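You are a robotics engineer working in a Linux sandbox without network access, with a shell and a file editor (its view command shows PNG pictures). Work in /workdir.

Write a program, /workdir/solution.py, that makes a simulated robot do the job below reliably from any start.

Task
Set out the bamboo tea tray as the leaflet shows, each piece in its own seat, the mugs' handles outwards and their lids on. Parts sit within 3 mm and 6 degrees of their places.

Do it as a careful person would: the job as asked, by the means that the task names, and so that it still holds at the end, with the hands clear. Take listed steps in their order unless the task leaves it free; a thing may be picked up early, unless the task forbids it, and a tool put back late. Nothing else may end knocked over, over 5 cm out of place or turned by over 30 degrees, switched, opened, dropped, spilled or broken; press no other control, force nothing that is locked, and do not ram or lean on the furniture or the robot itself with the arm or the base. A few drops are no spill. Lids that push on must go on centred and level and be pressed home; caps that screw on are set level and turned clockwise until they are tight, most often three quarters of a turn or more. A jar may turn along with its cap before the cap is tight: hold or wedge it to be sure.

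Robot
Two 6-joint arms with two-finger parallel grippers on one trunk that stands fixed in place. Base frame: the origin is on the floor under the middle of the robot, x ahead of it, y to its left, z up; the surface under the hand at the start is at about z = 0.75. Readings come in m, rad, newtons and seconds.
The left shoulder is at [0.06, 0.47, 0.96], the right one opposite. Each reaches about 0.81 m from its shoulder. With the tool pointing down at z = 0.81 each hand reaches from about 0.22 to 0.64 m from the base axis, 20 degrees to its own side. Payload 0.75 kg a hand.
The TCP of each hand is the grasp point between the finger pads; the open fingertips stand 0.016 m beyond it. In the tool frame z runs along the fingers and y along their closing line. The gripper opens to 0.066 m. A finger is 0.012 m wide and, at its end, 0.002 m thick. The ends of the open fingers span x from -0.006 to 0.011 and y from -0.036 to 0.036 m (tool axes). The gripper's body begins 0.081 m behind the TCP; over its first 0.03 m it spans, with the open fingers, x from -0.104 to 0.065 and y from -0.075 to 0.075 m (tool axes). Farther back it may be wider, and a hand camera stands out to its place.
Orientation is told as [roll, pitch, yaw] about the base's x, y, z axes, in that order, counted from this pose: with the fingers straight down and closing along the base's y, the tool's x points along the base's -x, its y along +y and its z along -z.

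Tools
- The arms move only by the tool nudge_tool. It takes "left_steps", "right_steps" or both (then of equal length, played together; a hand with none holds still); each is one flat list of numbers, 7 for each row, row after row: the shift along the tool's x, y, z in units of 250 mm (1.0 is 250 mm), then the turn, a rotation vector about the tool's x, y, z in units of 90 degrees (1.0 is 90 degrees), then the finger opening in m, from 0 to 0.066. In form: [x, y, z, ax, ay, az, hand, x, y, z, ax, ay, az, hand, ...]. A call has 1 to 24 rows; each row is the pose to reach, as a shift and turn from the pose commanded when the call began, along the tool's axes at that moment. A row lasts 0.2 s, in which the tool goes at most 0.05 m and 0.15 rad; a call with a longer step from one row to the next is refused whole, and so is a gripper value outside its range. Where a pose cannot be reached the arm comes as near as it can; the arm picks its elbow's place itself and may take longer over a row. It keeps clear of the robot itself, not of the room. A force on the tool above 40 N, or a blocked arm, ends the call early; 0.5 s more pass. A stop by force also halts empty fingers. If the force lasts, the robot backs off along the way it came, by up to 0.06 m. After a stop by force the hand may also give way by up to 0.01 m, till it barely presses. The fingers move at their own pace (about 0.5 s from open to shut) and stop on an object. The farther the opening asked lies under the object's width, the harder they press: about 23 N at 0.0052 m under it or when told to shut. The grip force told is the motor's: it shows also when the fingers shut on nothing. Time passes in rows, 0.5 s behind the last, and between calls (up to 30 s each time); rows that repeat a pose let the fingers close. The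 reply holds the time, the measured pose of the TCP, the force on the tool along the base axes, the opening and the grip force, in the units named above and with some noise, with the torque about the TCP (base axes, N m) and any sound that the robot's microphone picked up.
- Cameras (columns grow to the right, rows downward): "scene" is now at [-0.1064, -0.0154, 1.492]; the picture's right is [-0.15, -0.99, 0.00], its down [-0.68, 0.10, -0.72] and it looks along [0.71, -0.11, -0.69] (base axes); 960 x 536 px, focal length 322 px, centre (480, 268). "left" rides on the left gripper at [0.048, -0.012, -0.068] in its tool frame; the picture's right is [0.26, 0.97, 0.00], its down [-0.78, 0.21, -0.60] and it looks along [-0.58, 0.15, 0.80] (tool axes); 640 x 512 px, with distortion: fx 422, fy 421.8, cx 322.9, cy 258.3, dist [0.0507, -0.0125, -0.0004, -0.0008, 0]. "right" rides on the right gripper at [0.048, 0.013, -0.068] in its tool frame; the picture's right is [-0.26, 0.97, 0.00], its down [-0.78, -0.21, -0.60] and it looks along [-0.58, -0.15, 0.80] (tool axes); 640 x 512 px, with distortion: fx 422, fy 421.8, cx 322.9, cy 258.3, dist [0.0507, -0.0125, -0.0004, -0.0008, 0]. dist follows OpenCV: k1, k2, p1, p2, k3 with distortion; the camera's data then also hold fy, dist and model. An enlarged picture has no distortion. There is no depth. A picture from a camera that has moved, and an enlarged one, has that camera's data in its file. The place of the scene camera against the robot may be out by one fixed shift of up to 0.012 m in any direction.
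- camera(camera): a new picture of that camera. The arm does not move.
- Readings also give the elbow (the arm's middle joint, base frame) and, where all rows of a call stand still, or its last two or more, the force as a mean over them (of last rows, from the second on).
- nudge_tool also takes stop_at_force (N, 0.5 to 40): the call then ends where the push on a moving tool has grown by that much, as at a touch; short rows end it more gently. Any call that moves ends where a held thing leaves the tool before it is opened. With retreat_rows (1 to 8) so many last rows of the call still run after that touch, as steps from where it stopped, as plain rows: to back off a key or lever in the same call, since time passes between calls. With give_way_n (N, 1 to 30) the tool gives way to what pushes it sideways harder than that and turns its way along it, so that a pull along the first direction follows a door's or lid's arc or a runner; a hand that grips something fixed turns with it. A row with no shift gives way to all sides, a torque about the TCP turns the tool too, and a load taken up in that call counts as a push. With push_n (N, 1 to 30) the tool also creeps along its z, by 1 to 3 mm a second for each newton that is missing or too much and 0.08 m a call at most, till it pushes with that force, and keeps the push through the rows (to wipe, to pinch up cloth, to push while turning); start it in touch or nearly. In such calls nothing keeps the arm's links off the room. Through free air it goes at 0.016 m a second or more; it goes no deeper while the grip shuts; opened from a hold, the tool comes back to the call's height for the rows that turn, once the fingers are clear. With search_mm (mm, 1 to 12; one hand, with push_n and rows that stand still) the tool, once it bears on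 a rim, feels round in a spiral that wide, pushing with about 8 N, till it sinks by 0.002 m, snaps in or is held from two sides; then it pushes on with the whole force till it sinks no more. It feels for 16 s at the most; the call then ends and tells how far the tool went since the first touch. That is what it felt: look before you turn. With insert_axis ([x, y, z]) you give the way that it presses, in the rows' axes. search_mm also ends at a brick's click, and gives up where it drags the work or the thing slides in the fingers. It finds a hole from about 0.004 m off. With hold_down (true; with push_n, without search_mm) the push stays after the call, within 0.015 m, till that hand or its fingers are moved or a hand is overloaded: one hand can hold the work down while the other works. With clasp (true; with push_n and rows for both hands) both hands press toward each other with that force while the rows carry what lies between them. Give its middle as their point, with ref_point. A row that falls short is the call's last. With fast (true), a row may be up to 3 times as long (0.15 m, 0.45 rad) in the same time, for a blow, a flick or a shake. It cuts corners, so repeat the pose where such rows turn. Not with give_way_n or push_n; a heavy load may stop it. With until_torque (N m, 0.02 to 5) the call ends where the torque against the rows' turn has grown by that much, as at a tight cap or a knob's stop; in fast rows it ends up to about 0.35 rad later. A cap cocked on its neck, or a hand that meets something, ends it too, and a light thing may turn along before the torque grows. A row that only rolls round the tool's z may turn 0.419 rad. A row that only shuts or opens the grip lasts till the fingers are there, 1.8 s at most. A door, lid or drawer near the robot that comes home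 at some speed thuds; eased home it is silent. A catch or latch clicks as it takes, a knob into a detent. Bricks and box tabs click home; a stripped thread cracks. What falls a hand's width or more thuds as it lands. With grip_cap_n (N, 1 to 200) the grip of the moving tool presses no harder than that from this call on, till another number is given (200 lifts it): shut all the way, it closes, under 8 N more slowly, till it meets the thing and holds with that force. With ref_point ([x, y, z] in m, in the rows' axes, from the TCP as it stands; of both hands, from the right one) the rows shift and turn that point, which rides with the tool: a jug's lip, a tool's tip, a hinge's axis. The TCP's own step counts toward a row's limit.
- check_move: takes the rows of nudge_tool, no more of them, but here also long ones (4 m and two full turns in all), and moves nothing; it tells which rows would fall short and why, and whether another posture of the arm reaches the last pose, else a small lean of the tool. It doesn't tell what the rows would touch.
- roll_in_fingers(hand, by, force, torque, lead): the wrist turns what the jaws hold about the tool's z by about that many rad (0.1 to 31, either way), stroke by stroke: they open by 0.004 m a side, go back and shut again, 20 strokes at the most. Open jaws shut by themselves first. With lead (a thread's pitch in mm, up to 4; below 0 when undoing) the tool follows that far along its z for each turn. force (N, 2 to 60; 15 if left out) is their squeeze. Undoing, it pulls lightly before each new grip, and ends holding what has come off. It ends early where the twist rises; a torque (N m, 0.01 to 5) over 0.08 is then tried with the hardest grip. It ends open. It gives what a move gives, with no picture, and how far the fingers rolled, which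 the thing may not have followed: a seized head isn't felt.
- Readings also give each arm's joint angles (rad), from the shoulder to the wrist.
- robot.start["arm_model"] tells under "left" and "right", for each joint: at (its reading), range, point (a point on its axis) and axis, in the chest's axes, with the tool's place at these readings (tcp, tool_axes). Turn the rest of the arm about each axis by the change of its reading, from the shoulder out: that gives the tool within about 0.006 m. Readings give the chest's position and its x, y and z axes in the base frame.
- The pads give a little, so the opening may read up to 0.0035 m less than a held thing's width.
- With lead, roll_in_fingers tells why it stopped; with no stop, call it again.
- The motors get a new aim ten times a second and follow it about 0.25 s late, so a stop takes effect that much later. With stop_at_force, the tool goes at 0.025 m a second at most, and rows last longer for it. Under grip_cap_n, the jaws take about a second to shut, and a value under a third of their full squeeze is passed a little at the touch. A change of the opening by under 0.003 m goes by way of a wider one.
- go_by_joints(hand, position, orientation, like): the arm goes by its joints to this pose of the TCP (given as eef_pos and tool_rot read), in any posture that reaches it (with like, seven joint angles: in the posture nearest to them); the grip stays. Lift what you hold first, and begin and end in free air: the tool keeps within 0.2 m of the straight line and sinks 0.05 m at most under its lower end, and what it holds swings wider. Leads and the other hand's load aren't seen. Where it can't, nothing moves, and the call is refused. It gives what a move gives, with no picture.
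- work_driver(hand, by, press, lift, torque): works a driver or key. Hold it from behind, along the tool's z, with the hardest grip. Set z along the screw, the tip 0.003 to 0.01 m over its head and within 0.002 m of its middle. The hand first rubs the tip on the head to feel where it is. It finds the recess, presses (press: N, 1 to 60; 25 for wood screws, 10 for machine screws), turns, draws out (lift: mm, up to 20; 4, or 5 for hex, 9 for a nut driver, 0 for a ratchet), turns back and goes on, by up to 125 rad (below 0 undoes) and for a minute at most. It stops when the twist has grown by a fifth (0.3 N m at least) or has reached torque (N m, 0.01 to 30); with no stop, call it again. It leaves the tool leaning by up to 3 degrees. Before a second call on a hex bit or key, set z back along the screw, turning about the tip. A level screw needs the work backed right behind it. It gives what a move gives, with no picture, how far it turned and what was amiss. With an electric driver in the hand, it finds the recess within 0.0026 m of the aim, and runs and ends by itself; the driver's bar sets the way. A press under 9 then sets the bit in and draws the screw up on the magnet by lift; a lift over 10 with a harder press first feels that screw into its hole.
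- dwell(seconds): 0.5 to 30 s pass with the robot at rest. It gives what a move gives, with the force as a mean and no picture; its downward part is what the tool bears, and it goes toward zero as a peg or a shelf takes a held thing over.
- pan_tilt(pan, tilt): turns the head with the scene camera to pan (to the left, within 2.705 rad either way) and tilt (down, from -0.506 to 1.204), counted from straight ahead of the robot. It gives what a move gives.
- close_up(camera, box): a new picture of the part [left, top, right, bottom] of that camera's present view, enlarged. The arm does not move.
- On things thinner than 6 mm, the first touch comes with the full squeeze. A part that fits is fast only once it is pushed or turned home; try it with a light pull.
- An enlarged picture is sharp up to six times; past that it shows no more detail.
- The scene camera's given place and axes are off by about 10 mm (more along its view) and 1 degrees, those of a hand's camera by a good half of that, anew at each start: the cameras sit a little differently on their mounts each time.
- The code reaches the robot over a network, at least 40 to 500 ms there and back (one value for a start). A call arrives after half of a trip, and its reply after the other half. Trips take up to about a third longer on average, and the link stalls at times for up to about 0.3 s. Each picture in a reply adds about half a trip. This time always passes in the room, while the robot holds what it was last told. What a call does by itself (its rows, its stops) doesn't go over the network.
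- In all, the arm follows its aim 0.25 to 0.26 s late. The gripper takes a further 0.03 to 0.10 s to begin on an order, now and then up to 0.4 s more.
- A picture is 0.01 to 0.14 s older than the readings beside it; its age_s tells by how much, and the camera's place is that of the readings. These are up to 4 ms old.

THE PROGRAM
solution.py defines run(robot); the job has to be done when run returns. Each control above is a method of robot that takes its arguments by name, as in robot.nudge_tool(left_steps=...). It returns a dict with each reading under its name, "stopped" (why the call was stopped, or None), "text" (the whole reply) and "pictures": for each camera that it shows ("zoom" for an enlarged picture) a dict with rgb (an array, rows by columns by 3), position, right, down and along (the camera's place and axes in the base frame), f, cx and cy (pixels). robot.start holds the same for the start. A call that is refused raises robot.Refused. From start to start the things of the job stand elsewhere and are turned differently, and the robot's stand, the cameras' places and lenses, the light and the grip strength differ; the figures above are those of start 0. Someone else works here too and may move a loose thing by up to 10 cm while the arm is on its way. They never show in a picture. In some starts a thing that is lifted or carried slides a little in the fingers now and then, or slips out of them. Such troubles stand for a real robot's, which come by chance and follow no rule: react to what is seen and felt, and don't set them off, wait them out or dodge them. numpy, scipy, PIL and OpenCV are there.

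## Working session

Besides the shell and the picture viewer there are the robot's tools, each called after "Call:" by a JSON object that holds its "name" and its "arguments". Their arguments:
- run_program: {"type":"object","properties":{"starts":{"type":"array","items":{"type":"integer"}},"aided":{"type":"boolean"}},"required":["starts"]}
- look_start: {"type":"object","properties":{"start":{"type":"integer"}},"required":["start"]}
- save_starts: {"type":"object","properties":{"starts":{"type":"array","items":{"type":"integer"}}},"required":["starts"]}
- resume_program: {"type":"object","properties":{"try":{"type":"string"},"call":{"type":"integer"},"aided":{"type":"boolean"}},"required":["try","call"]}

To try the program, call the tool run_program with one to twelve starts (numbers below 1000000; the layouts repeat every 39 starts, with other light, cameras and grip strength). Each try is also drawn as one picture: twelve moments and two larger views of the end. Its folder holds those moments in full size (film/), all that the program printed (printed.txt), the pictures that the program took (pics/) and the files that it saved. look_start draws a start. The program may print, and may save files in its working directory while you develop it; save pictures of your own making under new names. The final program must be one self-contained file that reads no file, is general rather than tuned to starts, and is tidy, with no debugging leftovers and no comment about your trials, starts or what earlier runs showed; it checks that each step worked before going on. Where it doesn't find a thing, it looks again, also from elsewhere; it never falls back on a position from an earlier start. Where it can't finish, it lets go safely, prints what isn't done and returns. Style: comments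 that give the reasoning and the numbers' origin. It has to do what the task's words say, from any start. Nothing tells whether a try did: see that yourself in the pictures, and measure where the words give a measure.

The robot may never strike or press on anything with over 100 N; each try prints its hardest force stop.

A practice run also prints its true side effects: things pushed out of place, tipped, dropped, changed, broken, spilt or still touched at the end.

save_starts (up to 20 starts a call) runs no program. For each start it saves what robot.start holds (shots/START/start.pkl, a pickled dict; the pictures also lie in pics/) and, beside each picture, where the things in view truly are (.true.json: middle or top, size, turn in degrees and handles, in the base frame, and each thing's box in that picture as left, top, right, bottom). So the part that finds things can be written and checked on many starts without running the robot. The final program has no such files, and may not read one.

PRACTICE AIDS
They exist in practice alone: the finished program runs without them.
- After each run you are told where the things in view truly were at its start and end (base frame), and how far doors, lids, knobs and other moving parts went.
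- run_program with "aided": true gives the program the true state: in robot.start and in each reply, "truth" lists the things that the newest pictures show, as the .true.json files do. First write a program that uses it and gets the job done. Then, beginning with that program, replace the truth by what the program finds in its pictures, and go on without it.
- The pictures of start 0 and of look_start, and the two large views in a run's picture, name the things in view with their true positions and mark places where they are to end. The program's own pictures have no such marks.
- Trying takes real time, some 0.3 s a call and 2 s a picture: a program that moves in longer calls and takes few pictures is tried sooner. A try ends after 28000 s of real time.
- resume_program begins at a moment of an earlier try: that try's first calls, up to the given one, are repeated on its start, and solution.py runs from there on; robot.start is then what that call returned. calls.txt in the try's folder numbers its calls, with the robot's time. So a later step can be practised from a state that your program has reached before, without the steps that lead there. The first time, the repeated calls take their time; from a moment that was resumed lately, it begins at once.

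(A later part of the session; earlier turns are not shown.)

```bash
cd /workdir && cat src/n_carry.py
```

```text
# --------------------------------------------------------------------------
# Handling one piece.
# --------------------------------------------------------------------------

class Rethink(Exception):
    """Nothing is amiss, but a closer look has outdated the plan."""


class Carry:
    HOVER = 22 * MM  # over a piece or a rim, before a look has refined the estimate

    def __init__(self, moves, eyes, route):
        self.moves, self.eyes, self.scene = moves, eyes, eyes.scene
        self.piece, self.seat, self.watcher = route.piece, route.seat, None
        self.inside = False  # whether the piece may be between its seat's walls

    def run(self, leg):
        """Picks the piece up and sets it down; a grip that turns out otherwise gets a new route."""
        if not self.moves.arms[leg.side].held:
            self.pick(leg)
        for _ in range(6):
            try:
                if leg.taker:
                    self.pass_over(leg)
                    leg = leg.taker
                return self.put_down(leg)
            except Rethink:
                leg = Route(self.scene, self.piece, self.seat, self.moves.rng).first_leg()
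                if not leg:
                    break
        raise Trouble(f"the {self.piece.name} cannot be set down as it is held")

    def way_out(self, pose, tool, width):
        """The direction in which open fingers leave the piece: out of a hollow, else upward."""
        if width < 7 * MM and self.piece.name in ("mug", "organiser"):
            return pose[:3, 2]
        return unit(Z - tool[2, 1] * tool[:3, 1])

    def above(self, pose, tool, width):
        """Two tool poses on the way to a grip: clear of the piece's top, and just short of it."""
        near = shifted(tool, 16 * MM * self.way_out(pose, tool, width))
        top = apply(pose, self.piece.kind.skin)[:, 2].max()
        return shifted(near, max(top + self.HOVER - apply(near, PAD)[2], 8 * MM) * Z), near

    def gripped_now(self, leg):
        """The pose in which a leg's grip will hold the piece, by the latest estimate."""
        now = self.piece.kind.aligned(self.piece.pose, leg.origin)
        if np.linalg.norm(now[:3, 3] - leg.origin[:3, 3]) > 8 * MM or turn_angle(now, leg.origin) > 0.2:
            raise Rethink
        return now @ inv(leg.origin) @ leg.gripped

    def close_on(self, arm, leg, pose):
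        """Shuts the fingers and checks by their width that they hold the piece."""
        piece = self.piece
        piece.tried_grips.append(leg.grip)
        arm.set_fingers(0)
        if not max(leg.width - 6 * MM, 0.2 * MM) < arm.width < leg.width + 3 * MM:
            piece.misses += 1
            raise Trouble(f"the {arm.side} hand missed the {piece.name}")
        arm.held, arm.held_width, arm.linkage.load = piece, arm.width, piece.kind.mass
        across = arm.pose[:3, 1]  # the pads have centred it between them
        piece.put(shifted(pose, -across * (across @ arm.miss(pose @ leg.grip))),
                  piece.slack(1 * DEG, 0.3 * MM), arm.linkage)
        piece.loosen(piece.nudge(1.6))

    def pick(self, leg):
        arm, piece = self.moves.arms[leg.side], self.piece
        self.moves.make_way_for(arm, piece.middle)
        arm.opening = leg.first_opening
        self.moves.travel(arm, self.above(leg.gripped, leg.gripped @ leg.grip, leg.width)[0])
        if not self.eyes.glance():
            raise Trouble("something has been moved")
        view = arm.view()
        if self.scene.observe(view).get(piece) is not None and not self.scene.refind(view, piece):
            raise Trouble(f"the {piece.name} is not where it was")
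        if self.seat.holds(piece):
            raise Rethink
        pose = self.gripped_now(leg)
        hover, near = self.above(pose, pose @ leg.grip, leg.width)
        arm.glide([hover, near], Arm.APPROACH)
        try:
            if self.eyes.check(arm, piece, closely=False) is False:
                raise Trouble(f"the {piece.name} is not where it was")
            pose = self.gripped_now(leg)
        except Rethink:
            arm.glide([hover], Arm.APPROACH)
            raise
        tool = pose @ leg.grip
        arm.reach_in(self.above(pose, tool, leg.width)[1], tool)
        fast = self.scene.is_held_fast(piece)
        self.close_on(arm, leg, pose)
        arm.glide([shifted(arm.pose, (36 if fast else 20) * MM * Z)], 2 * Arm.CREEP, free=False)

    def grip_now(self, arm, leg):
        """The tool's pose in the held piece's frame, by the latest estimate."""
        return inv(self.piece.kind.aligned(self.piece.pose, arm.pose @ inv(leg.grip))) @ arm.pose

    def check_grip(self, arm, leg):
        """A route's margins cover a grip that is off by a few degrees and millimetres."""
        if self.eyes.check(arm, self.piece, True, self.watcher) is False:
            raise Trouble(f"the {self.piece.name} is not in the {arm.side} hand as thought")
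        grip = self.grip_now(arm, leg)
        if (turn_angle(grip, leg.grip) > 5 * DEG
                or np.linalg.norm(apply(grip, PAD) - apply(leg.grip, PAD)) > 3 * MM):
            tool = self.tool_at(arm, leg, leg.drop)[None]
            if leg.taker or np.isinf(effort(arm.side, tool, self.seat.depth + 15 * MM)
                                     + Terrain(self.scene, [self.piece]).crowding(arm.side, tool, leg.opening)):
                raise Rethink

    def pass_over(self, leg):
        take = leg.taker
        giver, taker = self.moves.arms[leg.side], self.moves.arms[take.side]
        self.watcher = None
        self.moves.make_way_for(giver, leg.target[:3, 3])
        self.moves.travel(giver, leg.target @ leg.grip)
        self.check_grip(giver, leg)
        giver.glide([leg.target @ self.grip_now(giver, leg)], Arm.APPROACH)
        taker.opening = take.opening
        try:
            for back in (0.1, 0.035, 0.015, 0):
                tool = self.gripped_now(take) @ take.grip @ pose_of(pos=-back * Z)
                if back == 0.1:
                    self.moves.travel(taker, tool)
                    continue
                taker.glide([tool], Arm.APPROACH if back else Arm.CREEP * 2)
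                giver.view()
                if back:
                    self.eyes.check(taker, self.piece, closely=back > 0.02)
            taker.settle(tool, 1 * MM)
            self.close_on(taker, take, self.gripped_now(take))
        except (Trouble, Rethink):
            self.withdraw(taker, take)
            raise Rethink from None
        self.withdraw(giver, leg)

    def withdraw(self, arm, leg):
        """Takes one hand away from a piece that the other holds."""
        arm.let_go(leg.opening + 4 * MM)
        if not self.moves.is_parked(arm):
            arm.glide([arm.pose @ pose_of(pos=-0.06 * Z)], Arm.APPROACH)
            self.moves.park(arm)

    def target(self, leg):
        return self.seat.kind.aligned(self.seat.pose(), leg.target) if leg.seated else leg.target

    def tool_at(self, arm, leg, height, aside=0.0):
        """Where the hand has to be for the piece to be so high over its target.

        Between a seat's walls little of it shows, and a turn would lever the seat up.  So
        there a look may shift it by 1.5 mm and turn it by 1.5 degrees at most.
        """
        pose, grip = shifted(self.target(leg), height * Z + aside), self.grip_now(arm, leg)
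        if self.inside:
            now = arm.pose @ inv(grip)
            way = pose[:3, 3] - now[:3, 3]
            excess = max(np.linalg.norm(way[:2]) / (1.5 * MM), turn_angle(now, pose) / (1.5 * DEG), 1)
            pose = between(shifted(now, way[2] * Z), pose, 1 / excess)
        return pose @ grip

    def height(self, leg):
        """How high the piece's foot is over its target; a caught, tilted one counts by its high end."""
        skin = self.piece.kind.skin
        rise = (skin[skin[:, 2] < 0.5 * MM] @ self.piece.pose[2, :3]).max()
        return self.piece.pose[2, 3] - self.target(leg)[2, 3] + max(rise - 1.2 * MM, 0)

    def stroke(self, arm, leg, goal, aside):
        """Lowers the piece to a height, and looks how far it has come; else the hand's place tells."""
        goal = leg.drop if goal < leg.drop + 2 * MM else goal
        arm.glide([self.tool_at(arm, leg, goal, aside)], Arm.CREEP, free=False)
        self.inside = self.piece.lodged = True
        self.piece.loosen(self.piece.nudge(0.5))
        self.seat.carrier().loosen(self.seat.carrier().nudge(0.3))
        self.eyes.check(arm, self.piece, False, self.watcher)
        return self.height(leg)

    def insert(self, arm, leg):
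        """Lowers the piece into its seat in short strokes, each checked by a look.

        The hand scatters by half a millimetre, about as much as the tightest seats allow.
        A stroke that a rim stops presses with a few newtons only, and is tried anew; after the
        third the aim spirals outward, in case the estimate itself is off.
        """
        seat, piece = self.seat, self.piece
        rim = height = seat.depth
        for attempt in range(20):
            aside = 0.3 * MM * np.sqrt(max(attempt - 2, 0)) * turn(2.4 * attempt * Z)[0]
            if attempt:
                arm.glide([shifted(arm.pose, max(rim + 6 * MM - height, 0) * Z)], 1.5 * Arm.CREEP, free=False)
                self.inside = piece.lodged = rim < seat.depth
            arm.glide([self.tool_at(arm, leg, rim + 4 * MM, aside)], 1.5 * Arm.CREEP, free=not self.inside)
            if attempt % 6 == 5:
                self.check_grip(arm, leg)
            else:
                self.eyes.check(arm, piece, attempt % 3 == 0, self.watcher)
            arm.settle(self.tool_at(arm, leg, rim + 3 * MM, aside), seat.slack,
                       apply(inv(arm.pose), piece.pose[:3, 3]), 2 if self.inside else 4)
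            height, needed = self.stroke(arm, leg, rim - 4 * MM, aside), rim - 2.2 * MM
            while leg.drop + 2 * MM < height < needed:
                height, needed = self.stroke(arm, leg, height - 11 * MM, 0), height - 5 * MM
            if height <= leg.drop + 2 * MM:
                return
            # A piece that is stopped farther down is tried from there, and every third time from the top.
            rim = height if height < seat.depth - 8 * MM and attempt % 3 != 1 else seat.depth
        raise Trouble(f"the {piece.name} does not go into its seat")

    def put_down(self, leg):
        """Lowers the piece into its seat or onto a spot, and draws the open hand clear."""
        arm, piece = self.moves.arms[leg.side], self.piece
        carrier, depth = (self.seat.carrier(), self.seat.depth) if leg.seated else (None, 0.0)
        self.moves.make_way_for(arm, leg.target[:3, 3])
        self.moves.travel(arm, self.tool_at(arm, leg, depth + self.HOVER))
        self.watcher = None
        if leg.seated:
            lower = piece.kind.skin[piece.kind.skin[:, 2] < 14 * MM]
            self.watcher = self.moves.post_watcher(
                arm, self.tool_at(arm, leg, depth),
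                apply(shifted(leg.target, (depth + 2 * MM) * Z), lower[::len(lower) // 16 + 1]))
        self.check_grip(arm, leg)
        if not leg.seated:
            arm.glide([self.tool_at(arm, leg, height) for height in (8 * MM, 0)], Arm.CREEP, free=False)
        elif carrier.misses > 1:
            raise Trouble(f"the {carrier.name} is not where it was")
        else:
            self.insert(arm, leg)
        pose = shifted(piece.pose, (self.target(leg)[2, 3] - piece.pose[2, 3]) * Z)
        arm.let_go(leg.opening)
        piece.put(pose, piece.slack(2 * DEG, np.array([1.2, 1.2, 1.2 + 0.3 * leg.drop / MM]) * MM),
                  carrier, arm.linkage)
        arm.glide(self.above(pose, arm.pose, leg.width)[::-1], Arm.APPROACH, free=False)
        if self.eyes.check(arm, piece, True, self.watcher) is False and not self.moves.look_for(piece):
            piece.forget()
            raise Trouble(f"the {piece.name} did not stay where it was put")
        if not leg.seated:
            piece.tried_grips.clear()
```

```bash
cd /workdir && cat src/o_job.py
```

```text
# --------------------------------------------------------------------------
# The job.
# --------------------------------------------------------------------------

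def leaflet(tray):
    """The seats in the leaflet's order.  Within its steps those come first that others would bar."""
    organiser = Seat("organiser", tray, (*ORGANISER_POCKET, 6), 10, 0.6)
    sticks = [Seat("coffee stick" if x > 70 else "sugar stick", tray, (x, y, 17), 23, 0.7, (0, 8))
              for x, y in STICK_HOLES]
    dividers = [Seat("divider", organiser, (0, y, 4), 36, 0.4, (0, 8, 16)) for y in DIVIDER_GROOVES]
    milk = [Seat("milk", tray, (x, y, 6), 10, 0.9) for x, y in MILK_POCKETS]
    cartons = [Seat(colour + " carton", organiser, (0, y, 4), 52, 0.7, (0, 8, 15, 22))
               for colour, y in (("red", 50), ("yellow", 0), ("green", -50))]
    spoons = [Seat("spoon", tray, (-50, y, 11), 8, 0.9) for y in SPOON_GROOVES]
    mugs = [Seat("mug", tray, (x, y, 8), 8, 0.9) for x, y in MUG_POCKETS[::-1]]
    infusers = [Seat("infuser", mug, (0, 0, 33), 52, 1.5) for mug in mugs]
    lids = [Seat("lid", infuser, (0, 0, 59), 5, 0.6) for infuser in infusers]
    return [[organiser], sticks, dividers, milk, cartons, spoons, mugs, infusers, lids]


class Job:
    TRIES = 12  # for each seat; a route with relays takes up to three
    TIME = 8000  # seconds, some four times what the job takes
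    PULL = 42 * MM  # of the 50 mm by which a thing may end out of place

    def __init__(self, robot):
        self.scene, self.rng = Scene(), np.random.default_rng(0)
        self.arms = self.scene.arms = [Arm(robot, self.scene.belief, side) for side in SIDES]
        self.eyes, self.moves = Eyes(robot, self.scene), Moves(robot, self.scene, self.rng)
        self.steps = leaflet(self.scene.tray)
        self.seats = [seat for step in self.steps for seat in step]
        self.tries = collections.Counter()

    def attempt(self, action, *args):
        """Does something, and tells whether that went without trouble."""
        try:
            action(*args)
        except Rethink:
            pass
        except Trouble:
            self.recover()
            return False
        return True

    def begin(self):
        for arm in self.arms:
            self.moves.resync(arm)
        self.eyes.open()
        self.eyes.survey()
        for arm in self.arms:
            self.attempt(self.moves.calibrate, arm)
        self.scene.home = self.scene.tray.pose[:3, 3].copy()  # the hands have told where it truly is
        self.recover()
        for _ in range(3):
            self.attempt(self.draw_tray_nearer)

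    def draw_tray_nearer(self):
        """Beyond x = 0.48 the tray's far seats are at the very end of the arms' reach.

        It is pinched by the rib between the spoons' grooves.  A piece that lies before it is
        touched so low that it slides along.
        """
        tray, home = self.scene.tray, self.scene.home
        pull = min(self.PULL - np.linalg.norm((home - tray.pose[:3, 3])[:2]), tray.pose[0, 3] - 0.44)
        if home[0] < 0.47 or pull < 8 * MM:
            return
        grips, terrain = grips_of(tray.kind), Terrain(self.scene)
        tools = tray.pose @ grips.poses
        costs = np.array([effort(side, tools, 40 * MM) + effort(side, shifted(tools, -pull * X), 40 * MM)
                          + terrain.crowding(side, tools, grips.openings[0]) for side in SIDES])
        if not np.isfinite(costs.min()):
            return
        side, grip = np.unravel_index(np.argmin(costs), costs.shape)
        arm = self.arms[side]
        self.moves.make_way_for(arm, tray.middle)
        arm.opening = grips.openings[grip]
        self.moves.travel(arm, shifted(tools[grip], 40 * MM * Z))
        if not self.eyes.glance():
            raise Trouble("something has been moved")
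        self.eyes.check(arm, tray)
        arm.glide([shifted(tray.pose @ grips.poses[grip], 12 * MM * Z)], Arm.APPROACH)
        self.eyes.check(arm, tray)
        tool = tray.pose @ grips.poses[grip]
        arm.reach_in(shifted(tool, 10 * MM * Z), tool)
        arm.set_fingers(0)
        if arm.width > grips.widths[grip] - 6 * MM:
            start = arm.pose
            arm.glide([shifted(start, -pull * X)], Arm.CREEP, free=False)
            # The tray's friction holds the hand back by some millimetres; they are asked for once more.
            behind = np.clip(pull + (arm.pose - start)[0, 3], 0, 8 * MM)
            arm.glide([shifted(start, -(pull + 0.7 * behind) * X)], Arm.CREEP, free=False)
            tray.local = shifted(tray.local, (arm.pose - start)[:3, 3] * [1, 1, 0])
            tray.loosen(tray.nudge(5.0))
        arm.let_go(grips.openings[grip])
        arm.glide([shifted(arm.pose, 30 * MM * Z)], Arm.APPROACH)
        self.eyes.check(arm, tray)
        self.recover()

    def review(self):
        """Notes which seats are filled.  A mug can still be turned, till it carries something."""
        for seat in self.seats:
            piece = seat.piece
            loaded = any(other.piece for other in self.seats if other.base is seat)
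            if not (piece and piece.lodged and seat.carrier() and (piece.name != "mug" or loaded)):
                seat.piece = next(filter(seat.holds, self.scene.pieces), None)
                if piece:
                    piece.lodged = False
            if seat.piece:
                seat.lodge()

    def loose(self, kind):
        seated = [seat.piece for seat in self.seats]
        return [piece for piece in self.scene.pieces if piece.kind is kind and piece not in seated]

    def next_route(self, seats):
        """The cheapest route of a loose piece to the first of some seats that has one."""
        held = [arm.held for arm in self.arms if arm.held]
        for seat in seats:
            routes = [Route(self.scene, piece, seat, self.rng) for piece in self.loose(seat.kind)
                      if piece.known and (piece in held if held else piece.merit >= SURE)]
            legs = [(route, leg) for route in routes for leg in [route.first_leg()] if leg]
            if legs:
                return min(legs, key=lambda pair: pair[1].cost)
        return None

    def clearing_route(self, seats):
        """The route aside of a piece that bars another's way; that of a later step may leave its seat."""
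        scene = self.scene
        kept = [seat.piece for seat in self.seats[:self.seats.index(seats[-1])]]
        for seat, piece in ((seat, piece) for seat in seats for piece in self.loose(seat.kind) if piece.known):
            ends = np.array([piece.middle, seat.pose()[:3, 3]])
            gaps = {other: distances(other.kind.solids, apply(inv(other.pose), ends)).min()
                    for other in scene.pieces
                    if other.known and other is not piece and other not in kept and not other.kind.is_slim}
            near = sorted((other for other in gaps if gaps[other] < 0.13), key=gaps.get)
            if not near or not Route(scene, piece, seat, self.rng, near).first_leg():
                continue
            for other in near[::-1]:  # those stay that do no harm
                fewer = [each for each in near if each is not other]
                if fewer and Route(scene, piece, seat, self.rng, fewer).first_leg():
                    near = fewer
            for other in sorted(near, key=lambda each: -each.middle[2]):
                route = Route(scene, other, Aside(piece.middle), self.rng)
                leg = route.first_leg()
                if leg:
                    return route, leg
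        return None

    def set_down(self, arm):
        """Lowers what a hand holds onto the nearest free spot, just as it hangs, and lets go."""
        piece, count = arm.held, 500
        terrain, hand = Terrain(self.scene, [piece]), hand_points(arm.side, 0.03)
        points = np.vstack([apply(inv(arm.pose) @ piece.pose, piece.kind.skin), hand[::4]])
        shifts = self.rng.normal(0, 0.12, (count, 3))
        shifts[:, 2] = TABLE_Z + 2 * MM - apply(arm.pose, points)[:, 2].min()
        tools = shifted(np.tile(arm.pose, (count, 1, 1)), shifts)
        cost = effort(arm.side, tools, 40 * MM) + 10 * np.linalg.norm(shifts, axis=1)
        cost[terrain.headroom(tools, points)[:, 4] < 0] = np.inf
        cost[~self.scene.open_ground.ravel()[terrain.cells(tools[:, :3, 3])]] = np.inf
        if np.isfinite(cost.min()):
            self.moves.make_way_for(arm, tools[np.argmin(cost), :3, 3])
            self.moves.travel(arm, shifted(tools[np.argmin(cost)], 30 * MM * Z))
            arm.glide([tools[np.argmin(cost)]], 2 * Arm.CREEP, free=False)
            self.release(arm)

    @staticmethod
    def release(arm):
        if arm.held:
            arm.held.forget()
        arm.let_go(arm.width + 2 * FINGER_GAP)

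    def back_off(self, arm):
        """Lifts a hand clear of the deepest seat, and parks it unless it still holds a piece."""
        if arm.has_lost_it() or not arm.held and not arm.opening:
            self.release(arm)
        if not self.moves.is_parked(arm):
            arm.move(hoisted(arm, arm.pose, min(arm.pose[2, 3] + 0.06, 0.92)), Arm.APPROACH, free=False)
        if not arm.held:
            return self.moves.park(arm)
        arm.held.loosen(arm.held.nudge(3.0))
        with contextlib.suppress(arm.robot.Refused):
            arm.jump(arm.joints - [0, 0.03, 0, 0, 0, 0])
        if self.eyes.check(arm, arm.held) is False:
            self.set_down(arm)
            self.moves.park(arm)

    def recover(self):
        """After trouble: backs both hands off and looks at everything anew."""
        for arm in sorted(self.arms, key=lambda arm: bool(arm.held)):
            for _ in range(3):
                with contextlib.suppress(Trouble):
                    self.back_off(arm)
                    break
        self.eyes.survey()

    def empty_hands(self):
        for arm in self.arms:
            if arm.held:
                self.attempt(self.set_down, arm)
        self.recover()

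    def work(self):
        """Fills the seats in the leaflet's order, as far as they can be filled."""
        while max(arm.time for arm in self.arms) < self.TIME:
            self.review()
            wanted = [[seat for seat in step
                       if not seat.piece and seat.carrier() and self.tries[seat] < self.TRIES]
                      for step in self.steps]
            seats = next(filter(None, wanted), None)
            if not seats:
                return
            empty = not any(arm.held for arm in self.arms)
            if empty and any(seat.carrier().misses > 1 for seat in seats):
                self.tries.update(seats)
                if self.attempt(self.inspect) and not all(seat.carrier() for seat in seats):
                    continue
            found = self.next_route(seats)
            if not found and empty and self.tries[seats[0]] >= 3:  # not before a look from close by
                found = self.clearing_route(seats)
            if not found:
                self.tries.update(3 * seats)
                self.empty_hands()
                self.attempt(self.moves.hunt, [piece for seat in seats for piece in self.loose(seat.kind)])
                continue
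            route, leg = found
            self.tries[route.seat if route.seat in seats else seats[0]] += 1
            for seat in self.seats:
                if seat.piece is route.piece:
                    seat.piece = None
            if not self.attempt(Carry(self.moves, self.eyes, route).run, leg):
                route.piece.tried_grips.append(leg.grip)
                if route.holder:  # twice in trouble with the same hold
                    self.empty_hands()

    def inspect(self):
        """Looks over the tray from all sides, and gives up the pieces that most looks miss in their seats."""
        votes, filled = collections.Counter(), [seat for seat in self.seats if seat.piece]
        for x, y in ((70, 127), (75, 30), (75, -35), (60, -128), (-62, -96), (-50, 0), (-62, 96)):
            view = self.moves.vantage(apply(self.scene.tray.pose, np.array([x, y, 40]) * MM), self.arms)
            if view:
                for seat in filled:
                    seat.piece.misses = 0
                    seat.piece.loosen(seat.piece.nudge(1.0))
                verdicts = self.scene.observe(view)
                for seat in filled:
                    if verdicts.get(seat.piece) or seat.piece.misses:
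                        votes[seat] += 1 if verdicts[seat.piece] and seat.holds(seat.piece) else -1
                        seat.lodge()
        for seat in filled:
            if votes[seat] < -1:
                for piece in self.scene.pieces:
                    if piece.parent is seat.piece:
                        piece.put(piece.pose, piece.nudge(2.0), beside=self.scene.tray)
                seat.piece.forget()
                seat.piece = None
        self.recover()
        self.review()
        return votes

    def finish(self):
        """Leaves the hands empty and clear, and tells what is not done."""
        if any(arm.held for arm in self.arms):
            self.empty_hands()
        for arm in self.arms:
            if not self.moves.is_parked(arm):
                self.attempt(self.moves.park, arm)
        self.review()
        for seat in self.seats:
            if not seat.piece:
                print(f"Not done: a {seat.kind.name} is not in its seat.")


def run(robot):
    job = Job(robot)
    try:
        job.begin()
    except Trouble as trouble:
        print(f"Nothing is done: {trouble}.")
        return
    for _ in range(3):
        job.work()
        if job.attempt(job.inspect) and all(seat.piece for seat in job.seats):
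            break
        job.tries.clear()
    job.finish()
```

```bash
cd /workdir && cat src/j_grips.py src/k_route.py
```

```text
# --------------------------------------------------------------------------
# Grips, and the room that a hand needs.
# --------------------------------------------------------------------------

def grip_sites(name):
    """Where a piece can be held: point, closing axis, width, depth (all mm) and a cost.

    The depth is how far the fingertips go beyond the point.  Sites cost more the farther
    they lie from the middle of the weight, or the less they leave to hold on to.
    """
    if "stick" in name:
        return [((0, 0, z), X, 12, 3.5, cost)
                for z, cost in ((73, 0), (62, 0.1), (52, 0.4), (42, 0.6), (30, 1))]
    if "carton" in name:
        return ([((0, y, z), X, 27, 5, abs(y) / 40 + cost)
                 for y in (0, 11, -11) for z, cost in ((50, 0), (57, 0.3), (32, 0.3))]
                + [((0, 0, z), Y, 43, 5, cost) for z, cost in ((50, 0.1), (57, 0.4), (32, 0.3))])
    if name == "mug":
        # Too wide for the jaws, it is pinched by its wall, clear of the handle; see on_wall.
        # Toppled with its rim out of reach, it is held across its body, short of the widest place.
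        return ([((0, 0, z), turn(angle * DEG * Z) @ X, 4, 3, cost)
                 for angle in range(40, 321, 20) for z, cost in ((73, 0), (77.5, 0.8))]
                + [(turn(angle * DEG * Z) @ (9.5, 0, z), turn(angle * DEG * Z) @ Y, 63, 0, cost)
                   for angle in range(90, 271, 15) for z, cost in ((36, 7), (24, 8))])
    return {
        "divider": [((x, 0, z), Y, 3.5, 5, abs(x) / 30 + (45 - z) / 40)
                    for x in (0, 8, -8) for z in (45, 34, 22)]
                   + [((0, y, 26), X, 34, 3, 2) for y in (1.5, -1.5)],
        "organiser": [((0, y, 28), X, 42, 5, abs(y) / 50) for y in (0, 25, -25, 50, -50)]
                     + [((x, 0, 31), X, 6, 5, 0.8) for x in (18, -18)]
                     + [((0, y, 32), Y, 4, 5, 1.5) for y in (75, -75)],
        "tray": [((x, 0, 15), Y, 31.4, 2, 0) for x in (-88, -60)],
        "milk": [((0, 0, 25.5), X, 39, 7, 0), ((0, 0, 9), X, 31, 3, 1.5)],
        "spoon": [((0, 0, 9), Y, 5.7, 4, 0), ((13, 0, 8.5), Y, 5.3, 3, 0.3),
                  ((-16, 0, 7), Y, 7, 3, 0.5)],
        "infuser": [((0, 0, 60), X, 56, 3.5, 0), ((0, 0, 61), X, 56, 2, 0.5),
                    ((0, 0, 28), X, 52, 4, 1.5)],
        "lid": [((0, 0, 19), X, 16, 4, 0), ((0, 0, 21), X, 16, 3, 0.2), ((0, 0, 8), X, 60, 3, 2)],
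    }[name]


FINGER_GAP = 5 * MM  # on each side of a piece; several times the error of a looked-at grip
BODY_POINTS = {side: HANDS[side].surface_points(11 * MM) for side in SIDES}


@functools.cache
def finger_points(opening):
    """Points on both fingers at an opening: dense on the slim ends, sparse on the roots."""
    sections = np.array(FINGER)
    points = []
    for z in (17.2, 14, 10, 5, 0, -6, -12, -20, -28, -37, -47):
        a, b, inner, outer = (np.interp(z, sections[:, 0], column) for column in sections.T[1:])
        points += [(x, y, z) for x in np.linspace(a, b, 3 if z > -10 else 5) for y in (inner, outer)]
    points += list(itertools.product(*(np.linspace(low, high, count) for low, high, count
                                       in zip(*FINGER_ROOT, (5, 2, 2)))))
    points = np.array(points) * MM + opening / 2 * Y
    return np.vstack([points, points * [1, -1, 1]])


def hand_points(side, opening):
    return np.vstack([finger_points(opening), BODY_POINTS[side]])


def hand_solids(side, opening):
    """Boxes around a hand; the tapering fingers are taken in short lengths."""
    sections, half = np.array(FINGER), opening / 2 / MM
    blocks = [FINGER_ROOT]
    for low, high in itertools.pairwise((-47, -30, -15, -5, 4, 11, 17.2)):
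        a, b, _, outer = (np.interp(low, sections[:, 0], column) for column in sections.T[1:])
        blocks.append(((a, 0, low), (b, outer, high)))
    corners = [(np.array(pair) + half * Y) * [1, sign, 1] for pair in blocks for sign in (1, -1)]
    corners += HAND_BLOCKS + [np.array(CAMERA_BLOCK) * [1, 1 if side == "right" else -1, 1]]
    return [box(np.min(pair, axis=0), np.max(pair, axis=0)) for pair in corners]


def spread_over(poses, points):
    """Points carried by each of many poses."""
    return points @ np.swapaxes(poses[..., :3, :3], -1, -2) + poses[..., None, :3, 3]


class Grips:
    """Tool poses in a piece's frame, with the width between the pads and a cost for each."""

    def __init__(self, poses, widths, costs):
        self.poses, self.widths, self.costs = np.array(poses), np.array(widths), np.array(costs)
        self.openings = np.minimum(self.widths + 2 * FINGER_GAP, WIDE_OPEN).round(4)

    def only(self, chosen):
        return Grips(self.poses[chosen], self.widths[chosen], self.costs[chosen])

    def shunning(self, tried):
        """The same grips, dearer within some 30 degrees and 15 mm of those tried in vain."""
        costs = self.costs.copy()
        for pose in tried:
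            change = (self.poses - pose)[:, :3]
            costs += 1.5 * np.exp(-2 * np.sum(change[..., :3] ** 2, axis=(1, 2))
                                  - np.sum((change @ np.append(PAD, 1) / (15 * MM)) ** 2, axis=1))
        return Grips(self.poses, self.widths, costs)


def on_wall(pose, outward):
    """Moves a grip from the mug's axis to its wall: the pose, and what the wall's curve adds to its width.

    Leaning fingers span a chord of the rim, which is centred here.  The shares of the chord's
    bulge are from fitting the fingers' shape to the wall.
    """
    points, sideways = apply(pose, finger_points(0.0)), np.cross(Z, outward)
    chord = points[points[:, 2] < 85 * MM] @ sideways
    bulge = np.ptp(chord) ** 2 / (8 * 30 * MM)
    shift = (31.6 * MM - 0.45 * bulge) * outward - 0.4 * (chord.max() + chord.min()) * sideways
    return shifted(pose, shift), 0.6 * bulge


@functools.cache
def grips_of(kind):
    """Every site with every lean about its closing axis, as far as the piece leaves room."""
    found = []
    for point, axis, width, depth, cost in grip_sites(kind.name):
        # For a piece that is alike when turned half round, half the leans say all.
        for lean, sign in itertools.product(range(-170 if kind.spins == 1 else 0, 181, 10), (1, -1)):
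            along = turn(lean * DEG * axis) @ -Z
            rot = np.column_stack([np.cross(sign * axis, along), sign * axis, along])
            pose = pose_of(rot, (point - rot @ [PAD[0] / MM, 0, FINGER[-1][0] - depth]) * MM)
            pose, extra = on_wall(pose, axis) if kind.name == "mug" and width < 7 else (pose, 0.0)
            held = round(width * MM + extra, 3 if extra else 4)
            deepest = 5 * MM if kind.is_board else 1 * MM  # a board's solids leave out its grooves
            if (extra < 4 * MM
                    and distances(kind.solids, apply(pose, finger_points(held))).min() > -deepest
                    and distances(kind.solids, apply(pose, BODY_POINTS["left"])).min() > 5 * MM):
                found.append((pose, held, cost + 0.3 * (extra / MM) ** 2))
    return Grips(*zip(*found))


def effort(side, tools, rise=0.0):
    """The cost of tool poses to an arm; infinite unless it reaches them, also lifted by rise."""
    joints, spare = joints_for(side, tools)
    if rise:
        wrist = tools[..., :3, 3] - WRIST_TO_TCP * tools[..., :3, 2] + rise * Z - SHOULDER[side]
        spare = np.minimum(spare, ARM_SPAN - np.linalg.norm(wrist, axis=-1))
    # The limits leave room for the joints' offsets.  With the elbow or the wrist nearly
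    # straight, the arm follows small steps badly.
    within = np.all((joints > [-1.9, -1.2, 0.3, -1.9, 0.3, -2.85])
                    & (joints < [1.9, 1.185, 2.8, 1.9, 1.85, 2.85]), axis=-1) & (spare > 5 * MM)
    lean = np.arccos(np.clip(-tools[..., 2, 2], -1, 1))
    cost = (0.7 * lean ** 2 + 2.5 * np.maximum(1 - spare / (45 * MM), 0) ** 2
            + np.maximum((joints[..., 1] - 1.12) / 0.065, 0) ** 2
            + np.maximum(1.5 - joints[..., 4] / 0.45, 0) ** 2
            + 0.02 * joints[..., 5] ** 2 + 0.05 * joints[..., 3] ** 2
            + 0.4 * np.maximum(-tools[..., 2, 0], 0))  # from below, the camera sees less
    return np.where(within & (lean < 85 * DEG), cost, np.inf)


class Terrain:
    """The heights of all that stands on the counter.  What is free here is free from above."""

    CELL = 2 * MM
    CORNER, SHAPE = np.array([-0.1, -0.9]), (540, 900)
    MARGINS = (0, 1, 2, 4, 9)  # in cells

    def __init__(self, scene, without=()):
        self.heights = np.full(self.SHAPE, TABLE_Z, np.float32)
        faces = []
        for thing in scene.things():
            if thing not in without:
                corners = apply(thing.pose, thing.mesh.points)[thing.mesh.triangles]
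                faces.append(corners[thing.mesh.normals @ thing.pose[2, :3] > 0.02])
        faces = np.vstack(faces)
        tops = faces[:, :, 2].max(axis=1)
        outlines = np.round(16 * (faces[:, :, :2] - self.CORNER) / self.CELL).astype(np.int32)
        for face in np.argsort(tops):
            cv2.fillConvexPoly(self.heights, outlines[face, :, ::-1].copy(), tops[face], cv2.LINE_8, 4)
        # The narrow margins bar a grip, the wide ones only cost; so they get what is merely suspected.
        self.levels = np.stack([
            cv2.dilate(np.maximum(self.heights, scene.clutter if margin < 4 else scene.suspected),
                       cv2.getStructuringElement(cv2.MORPH_ELLIPSE, (2 * margin + 1,) * 2)).ravel()
            for margin in self.MARGINS], axis=1)

    @classmethod
    def cells(cls, points):
        index = ((points[..., :2] - cls.CORNER) / cls.CELL + 0.5).astype(int)
        return (index[..., 0].clip(0, cls.SHAPE[0] - 1) * cls.SHAPE[1]
                + index[..., 1].clip(0, cls.SHAPE[1] - 1))

    def headroom(self, poses, points):
        """How high some points are over the terrain widened by 0, 2, 4, 8 and 18 mm (n x 5)."""
        out = [np.zeros((0, self.levels.shape[1]))]
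        for first in range(0, len(poses), 200):
            world = spread_over(poses[first:first + 200], points).astype(np.float32)
            out.append((world[..., 2:] - self.levels[self.cells(world)]).min(axis=1))
        return np.vstack(out)

    def crowding(self, side, tools, opening):
        """The cost of a hand's nearness to things; infinite where it would touch."""
        cost = np.full(len(tools), np.inf)
        fingers = self.headroom(tools, finger_points(opening))
        free = (fingers[:, 0] > -0.7 * MM) & (fingers[:, 1] > -2 * MM)  # tips may graze the floor
        body = self.headroom(tools[free], BODY_POINTS[side])
        near = ((fingers[free, 2:4] < -1 * MM) @ [0.8, 0.3] + 0.3 * (fingers[free, 0] < 1 * MM)
                + (body[:, 3:] < [8 * MM, 15 * MM]) @ [0.7, 0.2])
        cost[free] = np.where(body[:, 2] > 4 * MM, near, np.inf)
        return cost


# --------------------------------------------------------------------------
# Routes.  A piece goes to its seat in one grip where one arm reaches both ends
# with it; else it is set down on the way, or passed from hand to hand.
# --------------------------------------------------------------------------

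def other_side(side):
    return SIDES[1 - SIDES.index(side)]


class Seat:
    """A piece's place, given in the frame of what carries it.

    depth: how far above its place a piece first meets the seat's rim.
    slack: how far it may be off sideways and still go in.
    drops: heights over its place at which it may be let go, once the seat guides it.
    """

    def __init__(self, name, base, place, depth, slack, drops=(0,)):
        self.kind, self.base, self.place = KINDS[name], base, np.array(place) * MM
        self.depth, self.slack, self.drops = depth * MM, slack * MM, np.array(drops) * MM
        self.rot = turn(np.sign(place[1]) * np.pi / 2 * Z) if name == "mug" else np.eye(3)
        self.piece = None

    def carrier(self):
        return self.base.piece if isinstance(self.base, Seat) else self.base

    def pose(self):
        base = self.carrier().pose
        if isinstance(self.base, Seat):
            base = self.base.kind.aligned(base, self.base.pose())
        return base @ pose_of(self.rot, self.place)

    def goals(self, route):
        """The poses in which a piece may be let go, their drops and their costs; none if something lies there."""
        likes, middle = self.kind.likes(), self.kind.mesh.middle
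        core = middle + (self.kind.skin - middle) * [0.8, 0.8, 1]
        barred = route.terrain.headroom(shifted(self.pose(), self.depth * Z)[None], core)[0, 0] < -4 * MM
        drops = np.repeat(self.drops, len(likes))
        return (shifted(np.tile(self.pose() @ likes, (len(self.drops), 1, 1)), drops[:, None] * Z), drops,
                drops / (25 * MM) + (np.inf if barred else 0))

    def holds(self, piece):
        """Whether a piece is in this seat.

        A piece that is down in its seat cannot be over 2 mm off sideways, so the tests that count
        are those of height and angle.  They are well within the task's 3 mm and 6 degrees, except
        for slim pieces, which lean by up to 4 degrees in their holes.  A piece that has passed
        is not taken out again for what may be the error of a distant look.
        """
        if not (piece.known and piece.kind is self.kind and self.carrier()):
            return False
        pose = self.pose()
        way = piece.middle - apply(pose, piece.mesh.middle)
        errors = np.array([np.linalg.norm(way[:2]) / (3.5 * MM), way[2] / (2.4 * MM), -way[2] / (6 * MM),
                           self.kind.apart(piece.pose, pose) / ((6.5 if self.kind.is_slim else 4) * DEG)])
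        return errors.max() < (1.3 if piece is self.piece else 1)

    def lodge(self):
        """Ties its piece to the carrier.  A glimpse past other things can lead an estimate astray;
        that is undone here, and left for the last inspection to decide."""
        piece = self.piece
        if not self.holds(piece):
            piece.put(self.kind.aligned(self.pose(), piece.pose), piece.slack(1.5 * DEG, 0.8 * MM),
                      self.carrier())
        elif piece.parent is not self.carrier():
            piece.put(piece.pose, piece.slack(1.5 * DEG, 0.8 * MM), self.carrier())
        piece.lodged = True


class Aside:
    """Stands in for a seat where a piece only has to get out of the way: off the tray, and far from a point."""

    depth = 0.0

    def __init__(self, point):
        self.point = point

    def goals(self, route):
        spots, costs = route.free_spots(400 if route.kind.spins else 80, route.kind.rests[:1])
        kept = ((np.linalg.norm(spots[:, :2, 3] - self.point[:2], axis=1) > 0.17)
                & (distances(route.scene.tray.kind.solids, apply(inv(route.scene.tray.pose), spots[:, :3, 3]))
                   > 20 * MM))
        spots = (spots[kept][:100, None] @ route.likes).reshape(-1, 4, 4)
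        return spots, np.zeros(len(spots)), np.repeat(costs[kept][:100], len(route.likes))

    @staticmethod
    def holds(piece):
        return False


class Leg:
    """One carry: the arm, its grip, the piece's pose as planned and as gripped, and where to."""

    def __init__(self, cost, side, grips, origin, tool):
        self.cost, self.side, self.origin = cost, side, origin
        self.grip, self.width, self.opening = grips.poses[0], grips.widths[0], grips.openings[0]
        self.gripped, self.first_opening = tool @ inv(self.grip), self.opening
        self.target, self.drop, self.seated, self.taker = None, 0.0, False, None


class Route:
    RELAY, HANDOVER = 2.5, 3.0  # as much as a cramped and far-stretched grip costs

    def __init__(self, scene, piece, seat, rng, without=()):
        self.scene, self.piece, self.seat, self.rng = scene, piece, seat, rng
        self.kind, self.grips = piece.kind, grips_of(piece.kind).shunning(piece.tried_grips)
        self.holder = next((arm for arm in scene.arms if arm.held is piece), None)
        if self.holder:  # its present grip comes first, and is the only one to start with
            self.grips = Grips([inv(piece.pose) @ self.holder.pose, *self.grips.poses],
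                               [self.holder.width + PAD_GIVE, *self.grips.widths], [0, *self.grips.costs])
        self.terrain = Terrain(scene, [piece, *without])
        self.likes = self.kind.likes()
        self.goals, self.drops, self.goal_costs = seat.goals(self)
        self.spots, self.spot_costs = np.zeros((0, 4, 4)), np.zeros(0)

    def rate(self, side, grips, poses, rise):
        """The cost of each grip (columns) on the piece at each pose (rows)."""
        return self.rate_tools(side, poses[:, None] @ grips.poses, grips.openings, rise)

    def rate_tools(self, side, tools, openings, rise):
        cost = effort(side, tools, rise)
        for opening in np.unique(openings):
            chosen = np.isfinite(cost) & (openings == opening)
            cost[chosen] += self.terrain.crowding(side, tools[chosen], opening)
        return cost

    def picks(self, stage):
        """Tool poses to start with (rows) for each grip (columns), their openings and each arm's costs.

        Closing fingers can also turn a loose piece a little, if they start wider apart.
        """
        grips, pose = self.grips, self.piece.pose
        if self.holder:
            costs = {side: np.full((1, len(grips.costs)), np.inf) for side in SIDES}
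            costs[self.holder.side][0, 0] = 0
            return (pose @ grips.poses)[None], grips.openings[None], costs
        poses = pose @ self.likes
        if self.kind.name == "divider" and pose[2, 2] < 0.7:  # either end may go down
            poses = np.vstack([poses, poses @ self.kind.upended])
        turns = [0 * Z]
        if stage and not self.scene.is_held_fast(self.piece):
            light = self.kind.mass < 0.1
            swivels = light and bool(self.kind.spins or pose[2, 2] < 0.7)
            ways = [7 * X, 7 * Y] + [16 * Z] * swivels + [20 * X, 20 * Y] * (light and stage > 1)
            turns += [sign * way * DEG for way in ways for sign in (1, -1)]
        square = poses[:, None] @ grips.poses @ pose_of(pos=PAD)
        tools = np.tile(square, (len(turns), 1, 1, 1))
        tools[..., :3, :3] = np.vstack([turn(way) @ square[..., :3, :3] for way in turns])
        tools = tools @ pose_of(pos=-PAD)
        angles = np.repeat(np.linalg.norm(turns, axis=1), len(poses))[:, None]
        openings = np.minimum(grips.openings + 8 * MM * (angles > 10 * DEG), WIDE_OPEN).round(4)
        extra = grips.costs + (angles > 0) + angles / (15 * DEG)
        return tools, openings, {side: self.rate_tools(side, tools, openings, 40 * MM) + extra
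                                 for side in SIDES}

    def free_spots(self, count, rests):
        """Random poses in which the piece would lie level, with room around it."""
        terrain, found = self.terrain, []
        for rest in rests:
            rot, tries = upright_turn(rest), 2500
            skin = self.kind.skin @ rot.T
            foot = skin[skin[:, 2] < skin[:, 2].min() + 1.5 * MM]
            poses = np.tile(np.eye(4), (tries, 1, 1))
            poses[:, :3, :3] = about(2, self.rng.uniform(0, 2 * np.pi, tries))
            poses[:, :2, 3] = self.rng.normal([0.36, 0], [0.1, 0.14], (tries, 2))
            poses = poses[self.scene.open_ground.ravel()[terrain.cells(poses[:, :3, 3])]]
            under = terrain.cells(spread_over(poses, foot))
            floor = terrain.levels[under, 0]
            poses[:, 2, 3] = floor.max(axis=1) - skin[:, 2].min()
            room = terrain.headroom(poses, skin)
            good = ((np.ptp(floor, axis=1) < 1 * MM) & (floor[:, 0] < TABLE_Z + 17 * MM)
                    & (room[:, 3] > -1 * MM) & self.scene.open_ground.ravel()[under].all(axis=1))
            cost = 0.3 * (room[:, 4] < -1 * MM) + 1.5 * (rest[2] < 0.9)
            found += list(zip(poses[good] @ pose_of(rot), cost[good]))[:count]
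        return (np.array([pose for pose, _ in found]).reshape(-1, 4, 4),
                np.array([cost for _, cost in found]))

    def to_seat(self, side, grips):
        return self.rate(side, grips, self.goals, self.seat.depth + 15 * MM) + self.goal_costs[:, None]

    def lay_relays(self, useful, rests, legs):
        """Picks spots on the way, each with the cost of going on from it in up to so many legs."""
        spots, own = self.free_spots(120 if self.kind.spins else 25, rests)
        self.spots = (spots[:, None] @ self.likes).reshape(-1, 4, 4)
        grips = {side: self.grips.only(useful[side]) for side in SIDES}
        there = {side: self.rate(side, grips[side], self.spots, 40 * MM).reshape(
            len(spots), len(self.likes), len(useful[side])).min(axis=1) for side in SIDES}
        onward = {side: self.to_seat(side, grips[side]).min(axis=0) for side in SIDES}
        for _ in range(legs):
            costs = self.RELAY + own + np.hstack([there[side] + grips[side].costs + onward[side]
                                                  for side in SIDES]).min(axis=1, initial=np.inf)
            onward = {side: np.minimum(onward[side], (there[side] + costs[:, None]).min(
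                axis=0, initial=np.inf)) for side in SIDES}
        kept = np.argsort(costs)[:min(np.isfinite(costs).sum(), 60)]
        self.spots = (spots[kept, None] @ self.likes).reshape(-1, 4, 4)
        self.spot_costs = np.repeat(costs[kept], len(self.likes))

    def onward(self, side, grips):
        """The cost of each way on (rows: goals, then spots) with each grip (columns)."""
        return np.vstack([self.to_seat(side, grips),
                          self.rate(side, grips, self.spots, 40 * MM) + self.spot_costs[:, None]])

    def aim(self, leg, grip):
        """Sets a leg's target for a grip, and returns what is left of the route's cost."""
        costs = self.onward(leg.side, Grips([grip], [leg.width], [0]))[:, 0]
        row = np.argmin(costs)
        if np.isfinite(costs[row]):
            leg.seated = row < len(self.goals) and isinstance(self.seat, Seat)
            leg.drop = self.drops[row] if leg.seated else 0.0
            leg.target = shifted(np.vstack([self.goals, self.spots])[row], -leg.drop * Z)
        return costs[row]

    def offers(self, side):
        """Tool poses in which a hand holds a piece out to the other, with their costs."""
        toward = 1 if side == "right" else -1
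        rots = [turn(toward * bearing * DEG * Z) @ turn(-lean * DEG * Y) @ FINGERS_DOWN
                @ turn(roll * DEG * Z) for bearing in (60, 90) for lean in (20, 40, 60)
                for roll in range(0, 360, 30)]
        # Well over the counter, so that a piece that slips is not lost.
        x = max(0.38, self.scene.home[0] - 0.15)
        tools = np.array([pose_of(rot, np.array([x, 0, z]) - rot @ PAD)
                          for z in (0.88, 0.93) for rot in rots])
        costs = effort(side, tools) + 6 * (tools[:, 2, 3] - 0.88)
        costs[self.terrain.headroom(tools, hand_points(side, 0.03))[:, 4] < 20 * MM] = np.inf
        return tools[np.isfinite(costs)], costs[np.isfinite(costs)]

    def handover(self, side, giving, taking, limit):
        """The cheapest passing of the piece under a limit: its cost, both grips, and the poses."""
        grips, taker, best = self.grips, other_side(side), None
        offers, offer_costs = self.offers(side)
        takes = np.argsort(taking)[:min(np.isfinite(taking).sum(), 80)]
        spun = (self.likes[:, None] @ grips.poses[takes]).reshape(-1, 4, 4)
        takes = np.tile(takes, len(self.likes))
        for give in np.argsort(giving)[:60]:
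            if giving[give] + taking.min() + self.HANDOVER + 0.5 > limit:
                break
            relative = inv(grips.poses[give]) @ spun
            near = np.flatnonzero((relative[:, 2, 2] < np.cos(65 * DEG)) & (np.linalg.norm(
                spread_over(relative, PAD[None])[:, 0] - PAD, axis=1) > 14 * MM))
            pieces = offers @ inv(grips.poses[give])
            lowest = self.terrain.headroom(pieces, self.kind.skin)[:, 4]
            costs = (effort(taker, offers[:, None] @ relative[near]) + taking[takes[near]]
                     + np.where(lowest > 15 * MM, offer_costs, np.inf)[:, None]
                     + giving[give] + self.HANDOVER)
            solids = hand_solids(side, grips.openings[give])
            for column in np.argsort(costs.min(axis=0))[:25]:
                take, points = takes[near[column]], hand_points(taker, grips.openings[takes[near[column]]])
                if costs[:, column].min() >= limit:
                    break
                gap = distances(solids, apply(relative[near[column]], points)).min()
                if gap > 3 * MM:
                    tools = offers @ relative[near[column]]
                    total = costs[:, column] + 0.5 * (gap < 6 * MM) + np.where(
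                        self.terrain.headroom(tools, points)[:, 4] > 20 * MM, 0, np.inf)
                    row = np.argmin(total)
                    if total[row] < limit:
                        limit = total[row]
                        best = limit, give, take, pieces[row], tools[row]
        return best

    def first_leg(self):
        """The first leg of the cheapest route, or None.  Longer routes are tried only at need."""
        grips, best = self.grips, None
        if not np.isfinite(self.goal_costs).any():
            return None
        seat = {side: self.to_seat(side, grips).min(axis=0) + grips.costs for side in SIDES}

        def leg_for(cost, side, grip):
            row = np.argmin(picks[side][:, grip])
            leg = Leg(cost, side, grips.only([grip]), self.piece.pose, tools[row, grip])
            leg.first_opening = openings[row, grip]
            return leg

        for stage in range(3):
            tools, openings, picks = self.picks(stage)
            pick = {side: picks[side].min(axis=0) for side in SIDES}
            if stage:
                most = 30 if stage == 1 else 200
                useful = {side: np.unique(np.concatenate(
                    [np.argsort(cost)[:min(np.isfinite(cost).sum(), most)]
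                     for cost in (pick[side], seat[side])]
                    + [self.rng.permutation(len(grips.costs))[:100 * (stage - 1)]])) for side in SIDES}
                if not self.kind.is_slim:
                    self.lay_relays(useful, self.kind.rests[:1 if stage == 1 else 3], stage)
            onward = {side: seat[side] - grips.costs for side in SIDES}
            best = None
            for side in SIDES:
                if stage:
                    onward[side][useful[side]] = self.onward(side, grips.only(useful[side])).min(axis=0)
                total = pick[side] + onward[side]
                grip = np.argmin(total)
                if total[grip] < (best.cost if best else np.inf):
                    best = leg_for(total[grip], side, grip)
                    self.aim(best, best.grip)
            # Thin pieces do not stand by themselves; others are passed only as a last resort.
            for side in SIDES if stage > (not self.kind.is_slim) else ():
                taker = other_side(side)
                passed = self.handover(side, pick[side], onward[taker] + grips.costs,
                                       best.cost if best else 30)
                if passed:
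                    cost, give, take, offered, taken = passed
                    best = leg_for(cost, side, give)
                    best.target, best.taker = offered, Leg(0, taker, grips.only([take]), offered, taken)
                    self.aim(best.taker, best.taker.grip)
            if best and best.cost < (3.5, 12, np.inf)[stage]:
                break
        return best
```

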